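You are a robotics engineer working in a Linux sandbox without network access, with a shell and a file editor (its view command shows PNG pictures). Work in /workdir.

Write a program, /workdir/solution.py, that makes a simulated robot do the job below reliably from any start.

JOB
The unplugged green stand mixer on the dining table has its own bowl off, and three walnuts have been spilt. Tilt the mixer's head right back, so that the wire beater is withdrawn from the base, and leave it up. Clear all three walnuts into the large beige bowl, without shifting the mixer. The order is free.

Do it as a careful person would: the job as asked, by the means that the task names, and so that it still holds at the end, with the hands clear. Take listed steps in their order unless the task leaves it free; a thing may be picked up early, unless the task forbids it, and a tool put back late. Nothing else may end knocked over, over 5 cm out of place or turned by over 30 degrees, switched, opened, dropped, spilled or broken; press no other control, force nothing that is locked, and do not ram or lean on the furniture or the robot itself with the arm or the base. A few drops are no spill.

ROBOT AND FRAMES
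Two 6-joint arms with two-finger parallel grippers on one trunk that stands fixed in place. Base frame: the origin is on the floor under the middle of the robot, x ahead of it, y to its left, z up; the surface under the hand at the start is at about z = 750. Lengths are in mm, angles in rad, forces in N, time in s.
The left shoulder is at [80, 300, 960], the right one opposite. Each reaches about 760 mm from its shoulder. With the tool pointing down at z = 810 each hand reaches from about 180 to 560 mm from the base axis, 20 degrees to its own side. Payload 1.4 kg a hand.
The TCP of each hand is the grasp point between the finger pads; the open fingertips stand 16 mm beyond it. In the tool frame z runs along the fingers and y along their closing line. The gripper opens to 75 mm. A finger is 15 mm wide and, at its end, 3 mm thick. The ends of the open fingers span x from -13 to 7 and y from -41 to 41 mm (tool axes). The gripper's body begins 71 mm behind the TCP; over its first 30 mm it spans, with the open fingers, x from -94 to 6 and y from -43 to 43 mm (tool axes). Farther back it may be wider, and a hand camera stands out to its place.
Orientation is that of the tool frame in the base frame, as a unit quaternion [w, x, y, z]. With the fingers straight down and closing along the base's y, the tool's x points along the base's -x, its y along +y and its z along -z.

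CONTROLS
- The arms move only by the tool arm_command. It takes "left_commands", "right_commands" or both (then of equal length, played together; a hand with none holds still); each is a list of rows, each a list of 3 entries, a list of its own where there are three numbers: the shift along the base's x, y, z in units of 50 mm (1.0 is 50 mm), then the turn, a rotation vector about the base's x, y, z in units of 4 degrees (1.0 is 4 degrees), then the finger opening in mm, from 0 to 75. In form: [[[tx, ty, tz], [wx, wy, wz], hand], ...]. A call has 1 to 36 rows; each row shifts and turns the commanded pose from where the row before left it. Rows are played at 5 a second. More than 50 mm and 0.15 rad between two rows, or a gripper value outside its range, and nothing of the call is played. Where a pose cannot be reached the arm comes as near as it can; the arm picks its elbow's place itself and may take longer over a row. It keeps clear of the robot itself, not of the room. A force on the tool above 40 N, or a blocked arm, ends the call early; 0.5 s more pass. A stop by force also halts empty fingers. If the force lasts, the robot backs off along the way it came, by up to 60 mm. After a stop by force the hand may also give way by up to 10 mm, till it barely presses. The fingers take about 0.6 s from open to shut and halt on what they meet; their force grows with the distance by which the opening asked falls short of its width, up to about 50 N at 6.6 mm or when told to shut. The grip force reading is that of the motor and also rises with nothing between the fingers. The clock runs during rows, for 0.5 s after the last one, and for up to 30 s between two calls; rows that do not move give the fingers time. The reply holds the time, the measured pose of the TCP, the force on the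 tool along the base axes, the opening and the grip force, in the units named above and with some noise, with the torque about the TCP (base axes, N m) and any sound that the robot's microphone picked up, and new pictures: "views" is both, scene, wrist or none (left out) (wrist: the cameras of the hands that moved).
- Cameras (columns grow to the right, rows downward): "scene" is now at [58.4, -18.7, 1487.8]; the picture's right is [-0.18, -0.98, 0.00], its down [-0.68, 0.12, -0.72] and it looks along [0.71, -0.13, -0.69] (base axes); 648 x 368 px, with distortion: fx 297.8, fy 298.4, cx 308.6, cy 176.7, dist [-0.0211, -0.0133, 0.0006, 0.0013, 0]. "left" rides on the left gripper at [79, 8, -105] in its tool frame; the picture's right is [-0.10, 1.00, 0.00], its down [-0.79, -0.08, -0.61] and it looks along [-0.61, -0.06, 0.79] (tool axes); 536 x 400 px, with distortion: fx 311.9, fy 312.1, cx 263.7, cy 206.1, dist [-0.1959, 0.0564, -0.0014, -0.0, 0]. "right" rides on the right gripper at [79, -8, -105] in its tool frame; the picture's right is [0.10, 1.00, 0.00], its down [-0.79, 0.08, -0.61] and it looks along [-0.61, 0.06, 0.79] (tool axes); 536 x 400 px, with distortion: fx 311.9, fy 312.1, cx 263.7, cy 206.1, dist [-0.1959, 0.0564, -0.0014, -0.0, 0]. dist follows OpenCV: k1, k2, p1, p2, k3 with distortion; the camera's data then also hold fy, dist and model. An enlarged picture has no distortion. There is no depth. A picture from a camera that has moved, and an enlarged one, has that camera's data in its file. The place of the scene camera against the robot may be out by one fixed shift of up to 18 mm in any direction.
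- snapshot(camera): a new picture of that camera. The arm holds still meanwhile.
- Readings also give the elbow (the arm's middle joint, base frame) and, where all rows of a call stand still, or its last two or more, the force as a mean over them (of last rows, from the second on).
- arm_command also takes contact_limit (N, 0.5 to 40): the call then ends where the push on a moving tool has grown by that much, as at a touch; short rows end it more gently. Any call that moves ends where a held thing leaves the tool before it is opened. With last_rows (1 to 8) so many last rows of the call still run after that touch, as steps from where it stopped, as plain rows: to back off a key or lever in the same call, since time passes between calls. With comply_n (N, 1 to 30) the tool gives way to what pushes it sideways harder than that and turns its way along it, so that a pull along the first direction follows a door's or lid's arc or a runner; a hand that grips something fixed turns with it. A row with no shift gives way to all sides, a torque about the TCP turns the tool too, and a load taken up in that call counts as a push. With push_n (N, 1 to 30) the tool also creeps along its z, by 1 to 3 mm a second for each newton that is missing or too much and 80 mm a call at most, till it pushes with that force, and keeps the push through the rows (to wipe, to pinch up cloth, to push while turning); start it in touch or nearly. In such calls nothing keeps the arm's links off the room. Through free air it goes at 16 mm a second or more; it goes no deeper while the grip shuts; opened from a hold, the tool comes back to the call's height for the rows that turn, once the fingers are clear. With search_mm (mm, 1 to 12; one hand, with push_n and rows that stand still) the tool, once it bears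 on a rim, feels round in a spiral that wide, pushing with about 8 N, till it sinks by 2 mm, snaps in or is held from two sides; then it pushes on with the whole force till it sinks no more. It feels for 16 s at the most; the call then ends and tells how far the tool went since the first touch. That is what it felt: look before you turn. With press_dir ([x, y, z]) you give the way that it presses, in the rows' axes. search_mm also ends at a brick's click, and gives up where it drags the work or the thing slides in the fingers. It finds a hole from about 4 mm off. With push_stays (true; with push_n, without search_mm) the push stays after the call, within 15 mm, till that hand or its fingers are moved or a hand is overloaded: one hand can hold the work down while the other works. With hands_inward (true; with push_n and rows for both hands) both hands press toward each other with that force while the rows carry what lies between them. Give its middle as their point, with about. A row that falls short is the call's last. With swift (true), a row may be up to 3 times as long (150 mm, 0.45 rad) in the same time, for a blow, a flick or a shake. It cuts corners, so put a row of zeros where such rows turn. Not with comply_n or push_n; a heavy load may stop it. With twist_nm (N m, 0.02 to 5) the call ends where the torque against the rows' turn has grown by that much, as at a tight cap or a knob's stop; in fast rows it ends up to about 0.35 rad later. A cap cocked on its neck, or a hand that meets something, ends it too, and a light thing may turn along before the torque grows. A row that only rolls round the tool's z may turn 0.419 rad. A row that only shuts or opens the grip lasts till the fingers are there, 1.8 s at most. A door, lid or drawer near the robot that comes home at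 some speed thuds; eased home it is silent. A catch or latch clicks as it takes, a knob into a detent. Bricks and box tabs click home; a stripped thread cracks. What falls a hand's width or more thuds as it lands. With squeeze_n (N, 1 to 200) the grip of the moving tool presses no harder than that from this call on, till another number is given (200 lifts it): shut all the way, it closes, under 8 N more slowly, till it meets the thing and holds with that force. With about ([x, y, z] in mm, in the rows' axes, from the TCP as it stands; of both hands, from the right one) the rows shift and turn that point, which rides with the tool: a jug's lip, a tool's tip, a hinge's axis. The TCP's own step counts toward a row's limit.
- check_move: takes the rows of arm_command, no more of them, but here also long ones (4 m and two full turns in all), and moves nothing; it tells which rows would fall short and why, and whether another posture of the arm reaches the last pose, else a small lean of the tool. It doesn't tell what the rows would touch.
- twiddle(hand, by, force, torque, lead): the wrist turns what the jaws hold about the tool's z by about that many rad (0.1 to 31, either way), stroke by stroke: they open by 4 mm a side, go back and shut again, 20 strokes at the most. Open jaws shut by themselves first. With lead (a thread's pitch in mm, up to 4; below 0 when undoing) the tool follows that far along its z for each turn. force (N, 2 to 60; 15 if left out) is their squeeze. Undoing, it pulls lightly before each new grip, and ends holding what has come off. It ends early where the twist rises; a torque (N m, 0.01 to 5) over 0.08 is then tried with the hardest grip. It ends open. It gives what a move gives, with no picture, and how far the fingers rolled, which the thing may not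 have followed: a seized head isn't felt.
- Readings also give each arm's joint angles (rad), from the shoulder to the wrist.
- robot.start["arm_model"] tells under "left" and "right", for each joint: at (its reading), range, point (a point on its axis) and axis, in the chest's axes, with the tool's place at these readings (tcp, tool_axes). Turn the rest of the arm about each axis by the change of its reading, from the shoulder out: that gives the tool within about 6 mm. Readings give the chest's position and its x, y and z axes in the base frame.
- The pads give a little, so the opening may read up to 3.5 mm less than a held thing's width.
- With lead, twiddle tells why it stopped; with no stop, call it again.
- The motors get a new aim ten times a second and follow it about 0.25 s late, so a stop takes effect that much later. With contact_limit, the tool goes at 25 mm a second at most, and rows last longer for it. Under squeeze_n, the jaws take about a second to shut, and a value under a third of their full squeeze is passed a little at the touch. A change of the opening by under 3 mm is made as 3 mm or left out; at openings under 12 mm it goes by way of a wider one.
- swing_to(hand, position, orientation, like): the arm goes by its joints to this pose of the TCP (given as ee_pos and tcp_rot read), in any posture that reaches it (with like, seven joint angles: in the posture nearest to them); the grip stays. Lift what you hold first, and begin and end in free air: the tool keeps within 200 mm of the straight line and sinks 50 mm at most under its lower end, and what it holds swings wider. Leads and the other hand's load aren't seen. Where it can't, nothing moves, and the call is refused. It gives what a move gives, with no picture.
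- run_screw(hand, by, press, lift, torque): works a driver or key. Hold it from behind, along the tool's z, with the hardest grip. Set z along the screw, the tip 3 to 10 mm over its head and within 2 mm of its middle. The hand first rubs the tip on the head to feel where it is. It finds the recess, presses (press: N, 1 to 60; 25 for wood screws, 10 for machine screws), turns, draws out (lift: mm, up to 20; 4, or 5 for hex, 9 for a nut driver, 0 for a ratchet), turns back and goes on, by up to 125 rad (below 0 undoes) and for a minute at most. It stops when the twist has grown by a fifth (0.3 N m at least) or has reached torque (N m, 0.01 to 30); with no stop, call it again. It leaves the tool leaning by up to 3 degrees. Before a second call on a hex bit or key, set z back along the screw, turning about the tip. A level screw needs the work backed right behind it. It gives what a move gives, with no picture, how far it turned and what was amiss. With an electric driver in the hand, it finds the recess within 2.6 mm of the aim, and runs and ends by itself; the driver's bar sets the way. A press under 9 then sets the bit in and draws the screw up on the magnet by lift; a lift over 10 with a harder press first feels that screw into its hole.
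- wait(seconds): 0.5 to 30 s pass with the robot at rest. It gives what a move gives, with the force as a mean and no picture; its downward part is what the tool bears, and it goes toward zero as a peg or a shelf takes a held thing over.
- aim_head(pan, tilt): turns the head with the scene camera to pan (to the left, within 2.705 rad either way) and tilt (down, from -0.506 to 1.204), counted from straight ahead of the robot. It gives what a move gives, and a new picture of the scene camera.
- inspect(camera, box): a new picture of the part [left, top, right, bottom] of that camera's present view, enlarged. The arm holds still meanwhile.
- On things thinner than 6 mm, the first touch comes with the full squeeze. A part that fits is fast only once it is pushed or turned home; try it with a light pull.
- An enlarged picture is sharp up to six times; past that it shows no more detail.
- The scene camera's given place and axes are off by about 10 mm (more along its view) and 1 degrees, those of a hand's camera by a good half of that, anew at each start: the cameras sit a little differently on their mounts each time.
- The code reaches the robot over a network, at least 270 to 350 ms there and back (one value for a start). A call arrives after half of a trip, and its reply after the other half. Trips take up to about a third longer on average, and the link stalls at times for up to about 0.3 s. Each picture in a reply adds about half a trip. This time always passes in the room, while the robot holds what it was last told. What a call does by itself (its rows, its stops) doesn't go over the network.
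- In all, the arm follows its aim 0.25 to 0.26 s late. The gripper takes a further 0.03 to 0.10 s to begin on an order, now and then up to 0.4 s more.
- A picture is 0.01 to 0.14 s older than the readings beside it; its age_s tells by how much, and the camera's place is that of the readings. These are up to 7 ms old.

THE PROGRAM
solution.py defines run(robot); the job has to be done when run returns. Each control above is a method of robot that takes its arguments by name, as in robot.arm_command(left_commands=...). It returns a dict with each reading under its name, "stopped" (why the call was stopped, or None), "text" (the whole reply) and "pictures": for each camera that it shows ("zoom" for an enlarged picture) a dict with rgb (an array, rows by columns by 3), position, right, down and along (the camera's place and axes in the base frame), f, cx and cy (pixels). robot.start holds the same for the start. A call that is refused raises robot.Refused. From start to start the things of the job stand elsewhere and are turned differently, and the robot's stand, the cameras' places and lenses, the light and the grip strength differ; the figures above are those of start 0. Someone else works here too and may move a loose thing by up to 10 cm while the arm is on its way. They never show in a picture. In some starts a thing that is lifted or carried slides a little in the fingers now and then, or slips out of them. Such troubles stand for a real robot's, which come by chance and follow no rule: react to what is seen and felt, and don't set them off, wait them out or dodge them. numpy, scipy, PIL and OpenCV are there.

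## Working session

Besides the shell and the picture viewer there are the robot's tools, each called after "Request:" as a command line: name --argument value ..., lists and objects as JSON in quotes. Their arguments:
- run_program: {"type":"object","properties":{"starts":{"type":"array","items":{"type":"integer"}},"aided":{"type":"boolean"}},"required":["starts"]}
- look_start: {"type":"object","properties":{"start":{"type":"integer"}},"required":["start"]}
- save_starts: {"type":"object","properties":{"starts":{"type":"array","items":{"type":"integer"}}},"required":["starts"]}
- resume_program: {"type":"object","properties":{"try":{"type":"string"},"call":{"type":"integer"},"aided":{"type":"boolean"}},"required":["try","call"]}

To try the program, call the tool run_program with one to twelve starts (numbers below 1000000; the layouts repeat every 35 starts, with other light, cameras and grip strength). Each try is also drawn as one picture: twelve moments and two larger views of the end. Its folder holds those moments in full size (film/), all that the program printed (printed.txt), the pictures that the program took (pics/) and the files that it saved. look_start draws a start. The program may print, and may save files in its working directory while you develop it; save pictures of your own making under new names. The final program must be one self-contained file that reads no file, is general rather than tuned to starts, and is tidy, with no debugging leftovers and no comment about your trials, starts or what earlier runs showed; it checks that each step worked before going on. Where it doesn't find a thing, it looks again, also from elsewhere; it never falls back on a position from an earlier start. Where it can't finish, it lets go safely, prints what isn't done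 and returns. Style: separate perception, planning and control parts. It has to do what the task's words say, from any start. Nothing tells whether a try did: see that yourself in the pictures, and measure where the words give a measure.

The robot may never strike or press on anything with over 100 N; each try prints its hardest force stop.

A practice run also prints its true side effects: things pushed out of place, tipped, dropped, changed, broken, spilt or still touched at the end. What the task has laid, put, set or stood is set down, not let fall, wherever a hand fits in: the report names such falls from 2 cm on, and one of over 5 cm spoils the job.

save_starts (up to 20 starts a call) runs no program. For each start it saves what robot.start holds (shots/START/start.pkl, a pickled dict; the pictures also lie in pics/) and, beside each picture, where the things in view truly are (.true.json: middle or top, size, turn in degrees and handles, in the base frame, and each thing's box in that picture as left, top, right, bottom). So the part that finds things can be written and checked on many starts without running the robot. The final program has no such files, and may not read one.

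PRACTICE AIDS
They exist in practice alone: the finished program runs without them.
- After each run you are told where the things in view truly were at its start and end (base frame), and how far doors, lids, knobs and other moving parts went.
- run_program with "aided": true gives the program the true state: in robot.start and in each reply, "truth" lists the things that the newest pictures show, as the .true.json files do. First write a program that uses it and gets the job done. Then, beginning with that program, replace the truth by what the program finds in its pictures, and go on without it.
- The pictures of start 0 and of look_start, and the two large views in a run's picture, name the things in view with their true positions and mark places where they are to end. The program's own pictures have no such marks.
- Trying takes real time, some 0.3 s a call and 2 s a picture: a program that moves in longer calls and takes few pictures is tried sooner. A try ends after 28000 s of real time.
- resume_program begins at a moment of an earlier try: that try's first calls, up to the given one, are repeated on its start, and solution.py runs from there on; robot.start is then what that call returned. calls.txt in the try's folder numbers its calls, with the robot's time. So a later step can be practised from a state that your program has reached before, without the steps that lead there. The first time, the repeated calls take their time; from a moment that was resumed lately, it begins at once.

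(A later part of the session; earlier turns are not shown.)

View /workdir/runs/009_start2/film.png

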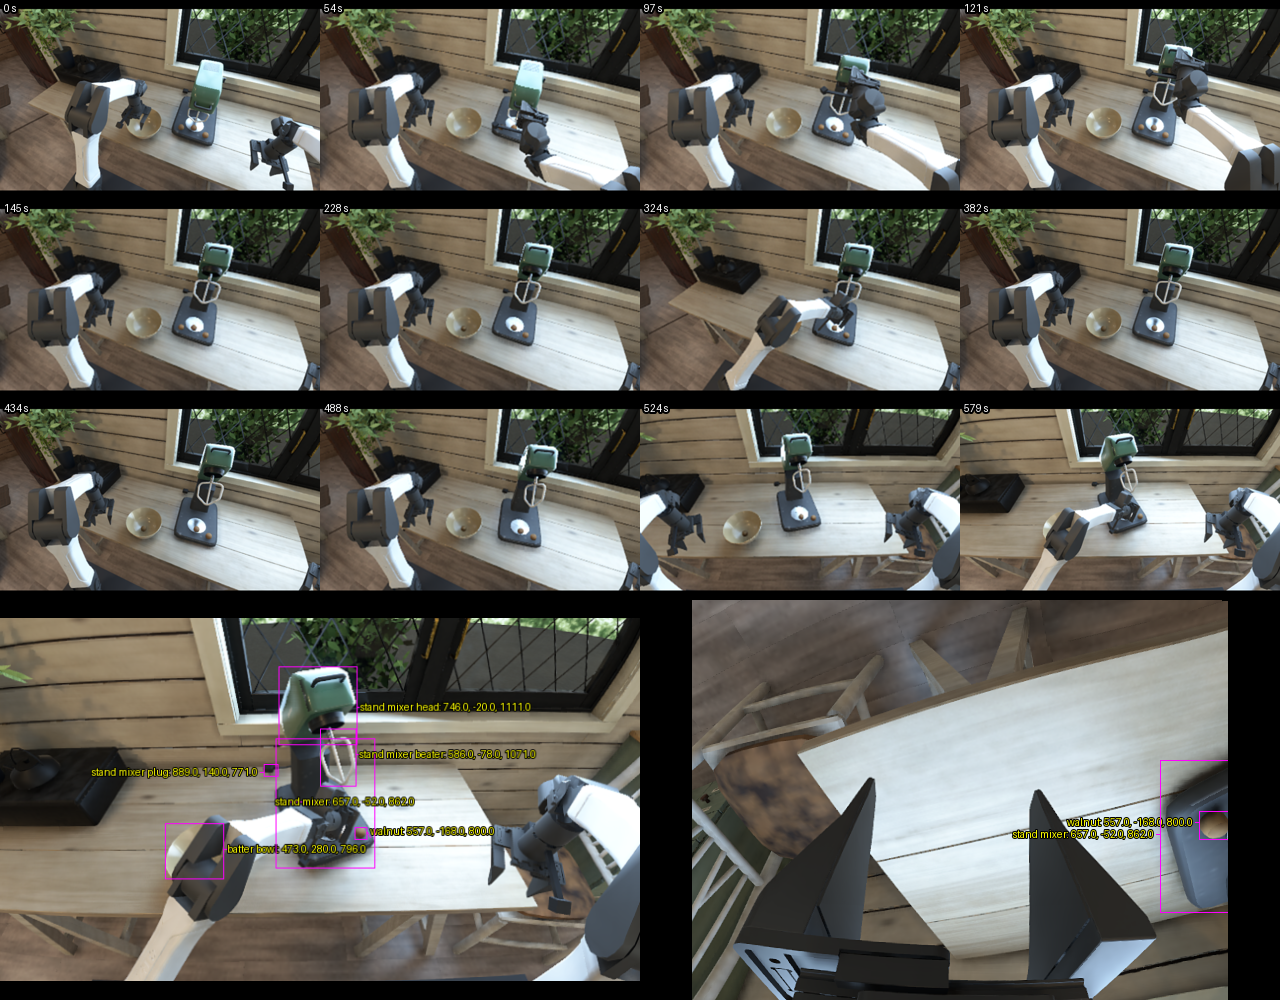

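```bash
cd /workdir && wc -l src/* && cat dev/build.sh && cat src/p0_geometry.py
```

```text
  208 src/p0_geometry.py
  200 src/p1_things.py
  185 src/p2_vision.py
  146 src/p3_find.py
  267 src/p4_planning.py
  415 src/p5_control.py
 1421 total
#!/bin/sh
# usage: dev/build.sh [dev]
cd /workdir; cat src/p[0-9]*.py > solution.py; [ "$1" = dev ] && cat dev/tail.py >> solution.py; python3 -c "import solution" && wc -l solution.py
"""Tilt back the head of a stand mixer and clear three walnuts into a bowl.

The file has four parts: geometry and the shapes of things, perception, planning, and control.
Lengths are in mm, forces in N and angles in rad, unless a name says degrees.
A pose is a 4 x 4 matrix in the robot's base frame.
"""
from copy import copy
from dataclasses import dataclass, replace
from functools import partial
from itertools import product

import cv2
import numpy as np
from scipy.spatial import ConvexHull
from scipy.spatial.transform import Rotation

# ======================================================================================
# Geometry and the shapes of things
# ======================================================================================

X, Y, Z = np.eye(3)
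DEG = np.pi / 180


def vec(*values):
    return np.array(values, float)


def norm(v):
    return np.linalg.norm(v, axis=-1)


def unit(v):
    return v / np.maximum(norm(v), 1e-9)[..., None]


def turn(rotation_vector):
    return Rotation.from_rotvec(rotation_vector).as_matrix()


def turn_between(start, end):
    """The rotation vector, in base axes, that takes one pose's axes to another's."""
    return Rotation.from_matrix(end[:3, :3] @ start[:3, :3].T).as_rotvec()


def pose_of(position, axes=np.eye(3)):
    """One pose, or a stack of them."""
    position, axes = np.asarray(position, float), np.asarray(axes, float)
    pose = np.zeros(np.broadcast_shapes(position.shape[:-1], axes.shape[:-2]) + (4, 4))
    pose[..., :3, :3], pose[..., :3, 3], pose[..., 3, 3] = axes, position, 1
    return pose


def apply(pose, points):
    return np.asarray(points) @ pose[:3, :3].T + pose[:3, 3]


def inverse(pose):
    return pose_of(-pose[:3, :3].T @ pose[:3, 3], pose[:3, :3].T)


def shifted(pose, shift):
    return pose_of(pose[..., :3, 3] + shift, pose[..., :3, :3])


def nudge(step, centre):
    """The motion that turns by step[3:6] about a centre and then shifts by step[:3]."""
    axes = turn(step[3:6])
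    return pose_of(centre - axes @ centre + step[:3], axes)


def along(starts, ends, spacing):
    """Evenly spaced points on line segments, and the segment that each lies on."""
    counts = np.maximum(1, np.round(norm(ends - starts) / spacing).astype(int))
    index = np.repeat(np.arange(len(starts)), counts)
    share = (np.arange(len(index)) - (np.cumsum(counts) - counts)[index] + 0.5) / counts[index]
    return starts[index] + share[:, None] * (ends - starts)[index], index


def circle(centre, radius, count=48):
    angle = np.linspace(0, 2 * np.pi, count, endpoint=False)
    return np.asarray(centre) + radius * np.stack([np.cos(angle), np.sin(angle), 0 * angle], 1)


def patch(centre, radius, spacing):
    """Evenly spaced points on a level disc."""
    steps = spacing * np.arange(-(radius // spacing), radius // spacing + 1)
    offsets = np.array(list(product(steps, steps, [0.0])))
    return centre + offsets[norm(offsets) <= radius]


class Shape:
    """A part of a thing. `contrast` tells how its outline stands out in pictures, if it is looked for."""

    def __init__(self, contrast=None, spacing=8.0):
        self.contrast, self.spacing = contrast, spacing

    def hides(self, eye, points):
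        return np.zeros(len(points), bool)

    def as_cover(self):
        """The same shape as one that only hides others."""
        cover = copy(self)
        cover.contrast = None
        return cover


class Block(Shape):
    """A convex solid, given by its corners."""

    def __init__(self, corners, **look):
        super().__init__(**look)
        hull = ConvexHull(corners)
        self.corners, self.faces = np.asarray(corners, float), hull.equations
        self.planes = np.unique(hull.equations.round(4), axis=0)
        self.edges = np.array([(face, other, *np.delete(hull.simplices[face], k))
                               for face, others in enumerate(hull.neighbors)
                               for k, other in enumerate(others) if face < other])

    def distance(self, points):
        return (points @ self.planes[:, :3].T + self.planes[:, 3]).max(-1)

    def outline(self, eye):
        """Points on the outline as seen from the eye, and the outward direction at each."""
        facing = self.faces[:, :3] @ eye + self.faces[:, 3] > 0
        edges = self.edges[facing[self.edges[:, 0]] != facing[self.edges[:, 1]]]
        starts, ends = self.corners[edges[:, 2]], self.corners[edges[:, 3]]
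        outward = unit(np.cross(ends - starts, starts - eye))
        outward *= np.sign(((starts - self.corners.mean(0)) * outward).sum(1))[:, None]
        points, index = along(starts, ends, self.spacing)
        return points, outward[index]

    def hides(self, eye, points):
        height = self.planes[:, :3] @ eye + self.planes[:, 3] - 1.0
        rate = (points - eye) @ self.planes[:, :3].T
        crossing = -height / np.where(rate == 0, 1e-9, rate)
        enters = np.where(rate < 0, crossing, 0).max(1)
        leaves = np.where(rate >= 0, crossing, 1).min(1)
        return enters < np.minimum(leaves, 1)


class Wire(Shape):
    """A round rod bent along a chain of points."""

    def __init__(self, chain, radius, **look):
        super().__init__(**look)
        chain = np.asarray(chain, float)
        self.starts, self.ends, self.radius = chain[:-1], chain[1:], radius

    def distance(self, points):
        run = self.ends - self.starts
        offset = points[..., None, :] - self.starts
        share = np.clip((offset * run).sum(-1) / (run * run).sum(-1), 0, 1)
        return norm(offset - share[..., None] * run).min(-1) - self.radius

    def outline(self, eye):
        middle, index = along(self.starts, self.ends, self.spacing)
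        side = unit(np.cross((self.ends - self.starts)[index], middle - eye))
        outward = np.vstack([side, -side])
        return np.vstack([middle, middle]) + self.radius * outward, outward


class Edge(Wire):
    """A chain of sharp edges that is seen to run anticlockwise round a thing."""

    def __init__(self, chain, **look):
        super().__init__(chain, 0.0, **look)

    def outline(self, eye):
        points, index = along(self.starts, self.ends, self.spacing)
        return points, unit(np.cross(points - eye, (self.ends - self.starts)[index]))


class Ball(Shape):
    """A sphere about the origin."""

    def __init__(self, radius, **look):
        super().__init__(**look)
        self.radius = radius

    def distance(self, points):
        return norm(points) - self.radius

    def outline(self, eye):
        sight = unit(eye)
        across = unit(np.cross(sight, np.eye(3)[np.argmin(abs(sight))]))
        ring = circle(0, 1, 36) @ np.stack([across, np.cross(sight, across), sight])
        sine = min(self.radius / norm(eye), 0.9)
        outward = ring * np.sqrt(1 - sine ** 2) + sight * sine
        return self.radius * outward, outward

    def hides(self, eye, points):
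        sight = points - eye
        share = np.clip(-(sight @ eye) / (sight * sight).sum(1), 0, 1)
        return norm(eye + share[:, None] * sight) < self.radius + 1


def slab(*layers, **look):
    """A block from level outlines: (height, front, back, half width, corner cut)."""
    return Block([(u, side * v, z) for z, front, back, half, cut in layers for side in (1, -1)
                  for u, v in ((front, half - cut), (front + cut, half),
                               (back - cut, half), (back, half - cut))], **look)


def mirrored(half):
    """A chain of points followed by its mirror image across y = 0."""
    return [*half, *[(u, -v, z) for u, v, z in reversed(half) if v]]
```

```bash
cd /workdir && cat src/p1_things.py
```

```text
class Cup(Shape):
    """A thin wall turned about the z axis, given by a chain of (radius, height)."""

    def __init__(self, profile, thickness, **look):
        super().__init__(**look)
        self.section = Wire(profile, thickness / 2)
        self.rim_radius, self.rim_height = self.section.ends[-1] + thickness / 2
        rim = circle(self.rim_height * Z, self.rim_radius)
        self.rim = Edge([*rim, rim[0]], spacing=self.spacing)

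    def distance(self, points):
        return self.section.distance(np.stack([norm(points[..., :2]), points[..., 2]], -1))

    def outline(self, eye):
        return self.rim.outline(eye)

    def hides(self, eye, points):
        share = (self.rim_height - eye[2]) / np.minimum(points[:, 2] - eye[2], -1e-6)
        at_rim = eye + share[:, None] * (points - eye)
        at_waist = (at_rim + points) / 2
        inside = norm(points[:, :2]) < self.rim_radius - 25
        crossed = np.minimum(norm(at_rim[:, :2]), norm(at_waist[:, :2]) + 12) < self.rim_radius
        return (share < 0.99) & np.where(inside, norm(at_rim[:, :2]) > self.rim_radius - 4, crossed)


TABLE_TOP, BASE_TOP, PLATE_TOP = 750.0, 785.0, 790.5
TABLE = slab(*[(z, -3000, 3000, 3000, 1) for z in (0, TABLE_TOP)])

# The mixer's frame lies on the floor under its middle, and x runs from its front to its back.
HINGE, BAR_MIDDLE, FULL_TILT = vec(135, 0, 982), vec(-166, 0, 1038), 50 * DEG
BASE = slab((759, -171, 171, 124.5, 23.5), (775, -169.5, 169.5, 124, 23.5),
            (BASE_TOP, -164, 164, 111, 23.5), contrast="dark")
PLATE = Block(np.vstack([circle((-70, 0, z), 54, 24) for z in (BASE_TOP, PLATE_TOP)]), contrast="light")
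COLUMN = slab(*[(z, 53, 154, 54, 8) for z in (BASE_TOP, 974)], contrast="dark")
HEAD = slab((983, -137.5, 141, 61.5, 14), (1022, -140, 172, 60, 14), (1061, -143, 177.5, 58.5, 14),
            (1093, -93, 172.5, 61.5, 14), contrast="any")
BAR = Wire(mirrored([(-159, 34, 1038), (-166, 27, 1038)]), 6, contrast="on green", spacing=4)
LEGS = [Wire([(-143, v, 1038), (-159, v, 1038)], 6, contrast="on green", spacing=4) for v in (34, -34)]
BEATER = Wire(mirrored([(-70, 3, 917), (-70, 39, 917), (-70, 54, 902), (-70, 50, 848), (-70, 0, 818)]),
              4.5, contrast="light")
SHAFT = Wire([(-70, 0, 820), (-70, 0, 940)], 5)
HUB = Block(np.vstack([circle((-70, 0, z), radius, 8) for z, radius in ((938, 15), (983, 45))]))
DIAL = Wire([(85, -60, 1038), (85, -62, 1038)], 32)

BOWL = Cup([(0, 756.5), (42, 756.5), (56, 762), (68, 770), (77, 780), (88, 800), (96, 820), (101, 838.5)],
           5, contrast="rim")
WALNUT_COUNT = 3
WALNUT = Ball(17, contrast="walnut")
BOWL_COVER, WALNUT_COVER = BOWL.as_cover(), WALNUT.as_cover()
WALNUT_SEAT = 14.0  # from its flat underside to its centre


@dataclass(frozen=True)
class Scene:
    """Where the things stand. `tilt` is the angle of the mixer's head."""
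    mixer: np.ndarray
    tilt: float = 0.0
    bowl: np.ndarray = None
    walnuts: tuple = ()

    def head_pose(self):
        return self.mixer @ nudge(vec(0, 0, 0, 0, self.tilt, 0), HINGE)

    def mixer_parts(self):
        head = self.head_pose()
        return ([(shape, self.mixer) for shape in (BASE, PLATE, COLUMN)]
                + [(shape, head) for shape in (HEAD, BAR, *LEGS, BEATER, SHAFT, HUB, DIAL)])

    def bowl_parts(self):
        return [] if self.bowl is None else [(BOWL, pose_of(self.bowl))]

    def parts(self):
        return [(TABLE, np.eye(4)), *self.mixer_parts(), *self.bowl_parts(),
                *[(WALNUT, pose_of(centre)) for centre in self.walnuts]]

    def moved(self, shift):
        return Scene(shifted(self.mixer, shift), self.tilt, None if self.bowl is None else self.bowl + shift,
                     tuple(centre + shift for centre in self.walnuts))

    def without(self, walnut):
        return replace(self, walnuts=tuple(c for c in self.walnuts if norm(c - walnut) > WALNUT.radius))

    def in_bowl(self, points):
        return norm((np.asarray(points) - self.bowl)[..., :2]) < BOWL.rim_radius - 30

    def loose_walnuts(self):
        return [centre for centre in self.walnuts if not self.in_bowl(centre)]

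    def resting(self, points):
        """Where the centre of a walnut would be if it lay at each point's x and y."""
        points = np.array(points, float)
        on_mixer = apply(inverse(self.mixer), points * (1, 1, 0))
        height = np.full(points.shape[:-1], TABLE_TOP)
        for shape, top in ((BASE, BASE_TOP), (PLATE, PLATE_TOP)):
            height = np.where(shape.distance(on_mixer * (1, 1, 0) + (top - 0.5) * Z) < 0, top, height)
        points[..., 2] = height + WALNUT_SEAT
        if self.bowl is not None:
            radius = norm((points - self.bowl)[..., :2])
            in_bowl = np.interp(radius, (0, 36, 46, 56, 64, 74), (774, 774, 778, 785, 794, 812))
            points[..., 2] = np.where(self.in_bowl(points), in_bowl, points[..., 2])
        return points


# The hand, in the tool's frame. A finger's sections are (z, least x, thickness).
FULL_OPENING, FINGER_BACK = 75.0, 7.5
FINGER_SECTIONS = [(15.5, -5, 2.5), (6, -13, 3.5), (-3, -20, 4.5), (-14, -27, 7), (-24, -34, 11),
                   (-36, -46, 16), (-50, -66, 22), (-64, -88, 33)]
FINGER_OUTLINE = np.array([(-39, 0, -33), (-30.7, 0, -20), (-20, 0, -3), (-6.2, 0, 14), (-2.3, 0, 16), (7, 0, 15),
                           (7, 2.2, 15), (8, 4, 0), (8, 6.6, -14), (8, 14.3, -32), (8, 21.7, -50)])
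HAND_BALLS = np.array([*product((-80, -44, -8), (-34, -11, 11, 34), [-85], [17]),
                       (-44, 0, -115, 32), (-44, 0, -140, 32), (-44, 0, -175, 42),
                       *product((0, 20, 40, 60), [0], [-116], [11]), (83, 0, -114, 21)], float)


def finger_points(opening):
    one = np.array([(x, opening / 2 + y, z) for z, least, thickness in FINGER_SECTIONS for y in (0, thickness)
                    for x in np.linspace(least, FINGER_BACK, 2 + int((FINGER_BACK - least) / 18))])
    return one, one * (1, -1, 1)


def tool_axes(heading, lean, roll=0.0):
    """Fingers down, rolled about themselves, leaned so that they point ahead, then turned to a heading."""
    angles = np.stack(np.broadcast_arrays(heading, np.pi - np.asarray(lean), roll), -1)
    return Rotation.from_euler("ZYZ", angles).as_matrix()


class Arm:
    """The kinematics of one arm. Its methods take stacks of poses or of joint angles."""
    UPPER, FORE, WRIST, ELBOW_OFFSET, SHOULDER_OUT = 264.0, 252.2, 73.9, 0.2402, 20.0
    WRIST_TO_TCP = vec(44, 0, 166.5)
    LOWEST = vec(-2.58, -1.535, 0.2, -1.535, 0.035, -2.059)
    HIGHEST = vec(3.02, 2.059, 3.054, 1.535, 3.106, 2.059)
    STIFFNESS = 1000 * vec(80, 80, 80, 10, 10, 10)  # N mm per rad

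    def __init__(self, name):
        self.name, self.side = name, 1 if name == "left" else -1
        self.root = vec(60, 300 * self.side, 960)

    def joints(self, poses):
        """The joint angles for tool poses, and the reach to spare there; below zero it is out of reach."""
        x, z = poses[..., :3, 0], poses[..., :3, 2]
        wrist = poses[..., :3, 3] - poses[..., :3, :3] @ self.WRIST_TO_TCP - self.root
        ahead = unit(wrist * (1, 1, 0))
        across = np.cross(Z, ahead)
        pitch = (np.arctan2((z * ahead).sum(-1), z[..., 2]) + 1) % (2 * np.pi) - 1
        link = np.sin(pitch)[..., None] * ahead + np.cos(pitch)[..., None] * Z
        unrolled = np.cross(across, link)
        roll = np.arctan2((x * np.cross(z, unrolled)).sum(-1), (x * unrolled).sum(-1))
        yaw = np.arcsin(np.clip((z * across).sum(-1), -1, 1))
        end = wrist - self.WRIST * link
        out, up = (end * ahead).sum(-1) - self.SHOULDER_OUT, end[..., 2]
        span = np.hypot(out, up)
        bend = np.arccos(np.clip((span ** 2 - self.UPPER ** 2 - self.FORE ** 2) / (2 * self.UPPER * self.FORE), -1, 1))
        shoulder = np.arctan2(out, up) - np.arctan2(self.FORE * np.sin(bend), self.UPPER + self.FORE * np.cos(bend))
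        elbow = bend + self.ELBOW_OFFSET
        angles = np.stack([-self.side * np.arctan2(ahead[..., 1], ahead[..., 0]), shoulder, elbow,
                           pitch - shoulder - elbow, np.pi / 2 + self.side * yaw, -self.side * roll], -1)
        return angles, np.minimum(self.UPPER + self.FORE - span, self.travel_left(angles))

    def travel_left(self, angles):
        """How far the joints are from their ends, as a length at the hand."""
        return 200 * np.minimum(angles - self.LOWEST, self.HIGHEST - angles).min(-1)

    def chain(self, angles):
        """The tool's pose, and a point and the axis of each joint."""
        swing, shoulder, elbow, pitch, yaw, roll = np.moveaxis(angles, -1, 0)[..., None]
        ahead = np.cos(swing) * X - self.side * np.sin(swing) * Y
        across = np.cross(Z, ahead)
        upper, fore, link = (np.sin(angle) * ahead + np.cos(angle) * Z for angle in
                             (shoulder, shoulder + elbow - self.ELBOW_OFFSET, shoulder + elbow + pitch))
        points = np.cumsum([self.root + 0 * ahead, self.SHOULDER_OUT * ahead, self.UPPER * upper,
                            self.FORE * fore, self.WRIST * link, 0 * ahead], 0)
        z = np.sin(yaw) * link - self.side * np.cos(yaw) * across
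        unrolled = np.cross(across, link)
        x = np.cos(roll) * unrolled - self.side * np.sin(roll) * np.cross(z, unrolled)
        tool = np.stack([x, np.cross(z, x), z], -1)
        axes = np.array([-self.side * Z + 0 * ahead, across, across, across, -self.side * unrolled, -self.side * z])
        return pose_of(points[-1] + tool @ self.WRIST_TO_TCP, tool), points, axes

    def pressing(self, poses, force):
        """The joint angles to aim for, so that the soft arm bears a force at these poses."""
        angles, _ = self.joints(poses)
        tool, points, axes = self.chain(angles)
        torque = (np.cross(axes, tool[..., :3, 3] - points) * force).sum(-1)
        return angles + np.moveaxis(torque, 0, -1) / self.STIFFNESS

    def balls(self, angles, opening, held=None):
        """Balls that cover the arm: their centres, their radii and how far each is from the TCP."""
        tool, points, _ = self.chain(angles)
        fingers = np.vstack(finger_points(opening))
        hand = np.vstack([np.c_[fingers, np.zeros(len(fingers))], HAND_BALLS]
                         + ([] if held is None else [[*held, WALNUT.radius]]))
        links = [(1 - share) * points[k] + share * points[k + 1] for k in (1, 2, 3)
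                 for share in ((0.5,) if k == 3 else (0.2, 0.4, 0.6, 0.8, 1.0))]
        centres = np.concatenate([hand[:, :3] @ np.swapaxes(tool[..., :3, :3], -1, -2) + tool[..., None, :3, 3],
                                  np.stack(links, -2)], -2)
        return (centres, np.r_[hand[:, 3], np.full(len(links), 45)],
                np.r_[norm(hand[:, :3]), np.full(len(links), 250)])
```

```bash
cd /workdir && cat src/p2_vision.py src/p3_find.py
```

```text
# ======================================================================================
# Perception
# ======================================================================================


class View:
    """A picture with the model and the pose of the camera that took it."""

    def __init__(self, picture, correction=np.eye(4)):
        self.rgb = np.asarray(picture["rgb"])
        axes = np.stack([picture[name] for name in ("right", "down", "along")], 1)
        self.read_pose = pose_of(picture["position"], Rotation.from_matrix(axes).as_matrix())
        self.pose = correction @ self.read_pose
        self.focal = vec(picture["f"], picture.get("fy", picture["f"]))
        self.centre = vec(picture["cx"], picture["cy"])
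        self.distortion = np.asarray(picture.get("dist", np.zeros(5)), float)
        self.size = vec(self.rgb.shape[1], self.rgb.shape[0])
        tones = np.log(cv2.GaussianBlur(self.rgb.astype(np.float32), (0, 0), 0.8) + 20)
        self.tones = tones - np.median(tones[::4, ::4], axis=(0, 1))

    @property
    def eye(self):
        return self.pose[:3, 3]

    def project(self, points):
        """The pixels of points; those behind or far beside the camera land far outside."""
        local = (np.asarray(points) - self.eye) @ self.pose[:3, :3]
        depth = np.maximum(local[..., 2], 1e-3)
        x, y = local[..., 0] / depth, local[..., 1] / depth
        k1, k2, p1, p2, k3 = self.distortion
        r2 = np.minimum(x * x + y * y, 2.5)
        gain = 1 + r2 * (k1 + r2 * (k2 + r2 * k3))
        bent = np.stack([x * gain + 2 * p1 * x * y + p2 * (r2 + 2 * x * x),
                         y * gain + p1 * (r2 + 2 * y * y) + 2 * p2 * x * y], -1)
        return self.centre + self.focal * np.clip(bent, -30, 30)

    def rays(self, pixels):
        flat = (np.asarray(pixels, float) - self.centre) / self.focal
        straight = cv2.undistortPoints(flat.reshape(-1, 1, 2), np.eye(3), self.distortion)
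        local = np.c_[straight.reshape(-1, 2), np.ones(len(straight))]
        return unit(local @ self.pose[:3, :3].T).reshape(flat.shape[:-1] + (3,))

    def at_height(self, pixels, height):
        rays = self.rays(pixels)
        return self.eye + rays * ((height - self.eye[2]) / np.minimum(rays[..., 2:], -1e-3))

    def shows(self, pixels, border=3):
        return ((pixels >= border) & (pixels <= self.size - 1 - border)).all(-1)

    def sample(self, pixels):
        """The log tones at pixels."""
        flat = np.asarray(pixels, np.float32).reshape(-1, 2)
        rows = np.resize(flat, (len(flat) // 500 + 1, 500, 2))
        found = cv2.remap(self.tones, rows, None, cv2.INTER_LINEAR, borderMode=cv2.BORDER_REPLICATE)
        return found.reshape(-1, 3)[:len(flat)].reshape(np.shape(pixels)[:-1] + (3,))

    def box_round(self, points, margin):
        """The part of the picture that holds the points, as left, top, right, bottom."""
        pixels = self.project(points)
        low = np.clip(pixels.min(0) - margin, 0, self.size - 60)
        high = np.clip(pixels.max(0) + margin, low + 50, self.size - 1)
        return [int(v) for v in (*low, *high)]


def greenness(tones):
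    return tones[..., 1] - (tones[..., 0] + tones[..., 2]) / 2


def edge_strength(contrast, step):
    """How well steps of tone from the inside to the outside of a thing suit its kind of contrast."""
    brighter = step.mean(-1)
    colder = step[..., 2] - step[..., 0]
    coloured = norm(step - brighter[..., None])
    if contrast == "dark":
        strength = brighter + coloured
    elif contrast == "light":
        strength = -brighter
    elif contrast == "on green":
        strength = 3 * greenness(step) + 0.2 * brighter
    elif contrast == "walnut":
        strength = 2 * colder + np.where(brighter > 0, brighter, -0.3 * brighter * (colder > 0))
    elif contrast == "rim":
        strength = 0.7 * abs(brighter) + 2 * coloured + 1.5 * colder
    else:
        strength = abs(brighter) + 2 * coloured
    return np.maximum(strength, 0)


def behind_balls(eye, points, balls):
    """Which points are hidden from the eye by balls, given as rows of x, y, z, radius."""
    if balls is None or not len(points):
        return np.zeros(len(points), bool)
    balls = balls[norm(balls[:, :3] - eye) > balls[:, 3] + 15]
    sight, offset = unit(points - eye), balls[:, :3] - eye
    reach = sight @ offset.T
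    miss = (offset * offset).sum(1) - reach ** 2
    return ((miss < balls[:, 3] ** 2) & (reach > 0) & (reach < norm(points - eye)[:, None])).any(1)


class Outline:
    """The visible outline of posed shapes in a view, as points with outward normals."""

    def __init__(self, view, parts, screens=None):
        self.view, pieces = view, []
        for index, (shape, pose) in enumerate(parts):
            if shape.contrast is None:
                continue
            local, outward = shape.outline(apply(inverse(pose), view.eye))
            points = apply(pose, local)
            pixels = view.project(points)
            seen = view.shows(pixels) & ~behind_balls(view.eye, points, screens)
            for other, (cover, cover_pose) in enumerate(parts):
                if other != index:
                    back = inverse(cover_pose)
                    seen &= ~cover.hides(apply(back, view.eye), apply(back, points))
            runs = view.project(points + np.cross(outward @ pose[:3, :3].T, unit(points - view.eye)))
            normals = unit((pixels - runs)[:, ::-1] * (1, -1))
            pieces.append((np.full(seen.sum(), index), local[seen], pixels[seen], normals[seen]))
        self.part, self.local, self.pixels, self.normals = map(np.concatenate, zip(*pieces))
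        self.contrast = np.array([parts[index][0].contrast for index in self.part])

    def placed(self, parts):
        """The pixels of the same points when the parts have other poses."""
        poses = np.array([pose for _, pose in parts])[self.part]
        return self.view.project(np.einsum("nij,nj->ni", poses[:, :3, :3], self.local) + poses[:, :3, 3])

    def strength(self, step):
        strength = np.zeros(step.shape[:-1])
        for kind in set(self.contrast):
            strength[self.contrast == kind] = edge_strength(kind, step[self.contrast == kind])
        return strength

    def best_shift(self, reach, stride):
        """The shift in the picture under which most of the outline lies on edges, and that share."""
        steps = np.arange(-reach, reach + 1, stride)
        shifts = np.array(list(product(steps, steps)))
        spots = self.pixels[:, None] + shifts
        gap = (0.75 * stride + 1) * self.normals[:, None]
        strength = self.strength(self.view.sample(spots + gap) - self.view.sample(spots - gap))
        score = (np.minimum(strength / 0.4, 1) * self.view.shows(spots, 0)).mean(0)
        return shifts[score.argmax()], score.max()

    def edges(self, reach):
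        """For each point: how far out the nearest good edge lies, in pixels, and how clear it is."""
        steps = np.arange(-reach - 2, reach + 3)
        line = self.pixels[:, None] + steps[:, None] * self.normals[:, None]
        side = (self.normals[:, ::-1] * (-1.5, 1.5))[:, None]
        tones = sum(self.view.sample(line + k * side) for k in (-1, 0, 1)) / 3
        strength = self.strength(tones[:, 2:] - tones[:, :-2])
        before, here, after = strength[:, :-2], strength[:, 1:-1], strength[:, 2:]
        merit = np.sqrt(here) * (here >= before) * (here >= after) * np.exp(-0.7 * (steps[2:-2] / reach) ** 2)
        best = (np.arange(len(merit)), merit.argmax(1))
        bend = np.minimum(before[best] - 2 * here[best] + after[best], -1e-6)
        offset = steps[2:-2][best[1]] + np.clip(0.5 * (before[best] - after[best]) / bend, -0.5, 0.5)
        return offset, np.clip(here[best] / 0.08 - 0.25, 0, 1) * (merit[best] > 0)


def fit_outline(views, build, start, spread, reaches, screens=None, prior=None):
    """Adjust parameters until the outline of the parts build(parameters) lies on the views' edges.

    `spread` tells how far each parameter may be from `prior`, and `reaches` how many pixels each
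    round searches. Returns the parameters and the share of the outline that found an edge.
    """
    values, spread = np.array(start, float), np.asarray(spread, float)
    prior = values.copy() if prior is None else prior
    support = 0.0
    for reach in reaches:
        parts = build(values)
        outlines = [o for o in (Outline(view, parts, screens) for view in views) if len(o.part)]
        if sum(len(o.part) for o in outlines) < 12:
            return values, 0.0
        offset, clear = map(np.concatenate, zip(*[o.edges(reach) for o in outlines]))
        moved = [build(values + 1e-3 * step) for step in np.diag(spread)]
        slope = np.stack([np.concatenate([((o.placed(m) - o.pixels) * o.normals).sum(1) for o in outlines])
                          for m in moved], 1) * 1e3
        change = np.zeros(len(values))
        for tolerance in np.geomspace(reach, max(0.8, reach / 5), 6):
            weight = 0.3 * clear / (1 + ((offset - slope @ change) / tolerance) ** 2) ** 2 / tolerance ** 2
            change = np.linalg.solve(slope.T @ (weight[:, None] * slope) + np.eye(len(values)),
                                     slope.T @ (weight * offset) + (prior - values) / spread)
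        values += change * spread
        support = float(np.mean((clear > 0.3) & (abs(offset - slope @ change) < 1.8)))
    return values, support



def moved_parts(parts, motion):
    return [(shape, motion @ pose) for shape, pose in parts]


def align(view, parts, spread, reach, depths=(0,), screens=None):
    """The rigid motion that puts parts where a view shows them, and the support for it.

    It searches `reach` pixels across the view, at each of some `depths` along it.
    """
    outline = Outline(view, parts, screens)
    if len(outline.part) < 12:
        return np.eye(4), 0.0
    centre = np.mean([apply(parts[i][1], point) for i, point in zip(outline.part, outline.local)], 0)
    stride, fits = max(3, reach // 14), []

    def build(step):
        return moved_parts(parts, nudge(step, centre))

    for depth in depths:
        step = np.r_[depth * unit(centre - view.eye), 0, 0, 0]
        shift, _ = Outline(view, build(step), screens).best_shift(reach, stride)
        step[:3] += view.pose[:3, :2] @ (shift / view.focal) * ((centre - view.eye) @ view.pose[:3, 2] + depth)
        fits.append(fit_outline([view], build, step, spread, [2 * stride + 6, 10, 6, 4, 3], screens, np.zeros(6)))
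    step, support = max(fits, key=lambda fit: fit[1])
    return nudge(step, centre), support


def find_camera_mount(view, opening):
    """The motion that corrects a hand camera's pose in the tool's frame, found from the fingers' outline."""
    outline = FINGER_OUTLINE + opening / 2 * Y
    fingers = [(Edge(chain, contrast="dark", spacing=3), np.eye(4)) for chain in (outline[::-1], outline * (1, -1, 1))]
    motion, support = align(view, fingers, vec(9, 6, 9, 0.008, 0.008, 0.008), 42, depths=range(-24, 25, 8))
    return inverse(motion), support


def strongest(scores, places, apart, count):
    """The indices of the best scores whose places lie apart from each other."""
    scores, chosen = np.array(scores, float), []
    while len(chosen) < count and len(scores) and np.isfinite(scores.max()):
        chosen.append(scores.argmax())
        scores[norm(places - places[chosen[-1]]) < apart] = -np.inf
    return chosen


def guess_mixers(view, tilt, count=6):
    """Rough places for the mixer in a wide view: green at the head, dark at the base and light around it."""
    head = apply(Scene(np.eye(4), tilt).head_pose(), list(product((-115, -60, 0, 80), (-35, 35), (1005, 1045))))
    base = [(u, v, BASE_TOP) for u, v in product((-150, -95, -20), (-95, 95))] + [(-152, 0, BASE_TOP)]
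    beside = [(-215, v, TABLE_TOP) for v in (-90, 0, 90)] + [(-110, v, TABLE_TOP) for v in (-175, 175)]
    places = patch(vec(650, 0, 0), 560, 16)
    yaws, scores = np.arange(-180, 180, 10) * DEG, []
    for yaw in yaws:
        on_head, on_base, on_table = (view.sample(view.project(places[:, None] + np.array(points) @ turn(yaw * Z).T))
                                      for points in (head, base, beside))
        darker = np.median(on_table.mean(-1), 1)[:, None] - on_base.mean(-1)
        scores.append(np.clip(greenness(on_head) / 0.09, 0, 1).mean(1) + np.clip(darker / 0.35, -0.5, 1).mean(1))
    states = np.array([(*place[:2], 100 * yaw) for yaw in yaws for place in places])
    return [Scene(pose_of((*states[i, :2], 0), turn(states[i, 2] / 100 * Z)), tilt)
            for i in strongest(np.ravel(scores), states, 45, count)]


def fit_mixer(views, scene, reach, camera_spread, screens):
    """Fit the mixer's place, turn and tilt, and a correction of the camera, to the views of one camera."""
    view = views[0]

    def state(values):
        return replace(scene, tilt=scene.tilt + values[3],
                       mixer=nudge(vec(*values[:2], 0, 0, 0, values[2]), scene.mixer[:3, 3]) @ scene.mixer)

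    def build(values):
        covers = [(BOWL_COVER, pose) for _, pose in scene.bowl_parts()]
        return moved_parts(state(values).mixer_parts() + covers, inverse(nudge(values[4:], view.eye)))

    values, middle = np.zeros(10), apply(scene.mixer, 900 * Z)
    shift, _ = Outline(view, build(values), screens).best_shift(reach, max(2, reach // 10))
    values[:2] = (view.at_height(view.project(middle) + shift, middle[2]) - middle)[:2]
    spread = np.r_[60, 60, 0.2, 0.1, camera_spread * vec(10, 10, 12, DEG, DEG, DEG)]
    values, support = fit_outline(views, build, values, spread, [min(r, reach) for r in (16, 12, 9, 6, 4, 3)], screens)
    return state(values), nudge(values[4:], view.eye), support


def ring_strength(view, centres, radii, contrast, widths):
    """How strong an edge lies at each point of a ring round each centre. `radii` lead from centre to ring."""
    total = 0
    for width in widths:
        inner, outer = (view.project(centres[:, None] + radii * (1 + side * width)) for side in (-1, 1))
        strength = edge_strength(contrast, view.sample(outer) - view.sample(inner))
        total = total + view.shows(outer) * strength / (strength + 0.25)
    return total / len(widths)


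def find_bowl(view, scene, near, radius, screens, covers=(), height_spread=1.0):
    """The place of the bowl within a radius of a point, found from its rim, and the support for it."""
    places = patch(near, radius, 5)
    places = places[BASE.distance(apply(inverse(scene.mixer), places + BASE_TOP * Z)) > 40]
    rim = circle(0, BOWL.rim_radius, 40)
    scores = ring_strength(view, places + BOWL.rim_height * Z, rim, "rim", (0.03, 0.07)).mean(1)
    covers = [*covers, (HEAD.as_cover(), scene.head_pose())]

    def build(place):
        return [(BOWL, pose_of(place)), *covers]

    fits = []
    for i in strongest(scores, places, 20, 8):
        place, support = fit_outline([view], build, places[i], (30, 30, height_spread), [10, 7, 5, 3], screens)
        seen = len(Outline(view, build(place), screens).part) / len(BOWL.outline(view.eye)[0])
        fits.append((place, support * min(1.0, seen / 0.5)))
    return max(fits, key=lambda fit: fit[1], default=(near, 0.0))


def walnut_rings(view, centres):
    """Vectors from each centre to the outline that a walnut has there."""
    sight = unit(centres - view.eye)
    across = unit(np.cross(sight, view.pose[:3, 1]))
    return circle(0, WALNUT.radius, 20)[:, :2] @ np.stack([across, np.cross(sight, across)], 1)


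def brownness(view, centres):
    """How much redder than the picture at large a walnut's face at each centre is, for the most part."""
    face = view.sample(view.project(centres[:, None] + 0.6 * walnut_rings(view, centres)[:, ::2]))
    return np.median(face[..., 0] - face[..., 1], axis=1)


def find_walnuts(view, places, screens, covers=(), height_spread=2.0):
    """The walnuts that lie about some places, the clearest first."""
    places = places[view.shows(view.project(places)) & ~behind_balls(view.eye, places, screens)]
    places = places[brownness(view, places) > 0.03]
    if not len(places):
        return []
    scores = ring_strength(view, places, walnut_rings(view, places), "walnut", (0.08, 0.2)).mean(1)
    directions = unit(places - view.eye) * norm(places - view.eye).mean()
    found = []
    for i in strongest(np.where(scores > 0.2, scores, -np.inf), directions, 18, 8):
        def build(centre):
            return [(WALNUT, pose_of(centre)), *covers, *[(WALNUT_COVER, pose_of(other)) for other in found]]

        size = view.focal[0] * WALNUT.radius / norm(places[i] - view.eye)
        centre, support = fit_outline([view], build, places[i], (15, 15, height_spread),
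                                      [max(4, int(size / 4)), 4, 3], screens)
        seen = len(Outline(view, build(centre), screens).part) / len(WALNUT.outline(view.eye)[0])
        if (support > 0.7 and seen > 0.4 and brownness(view, centre[None])[0] > 0.055
                and all(norm(centre - other) > 24 for other in found)):
            found.append(centre)
    return found
```

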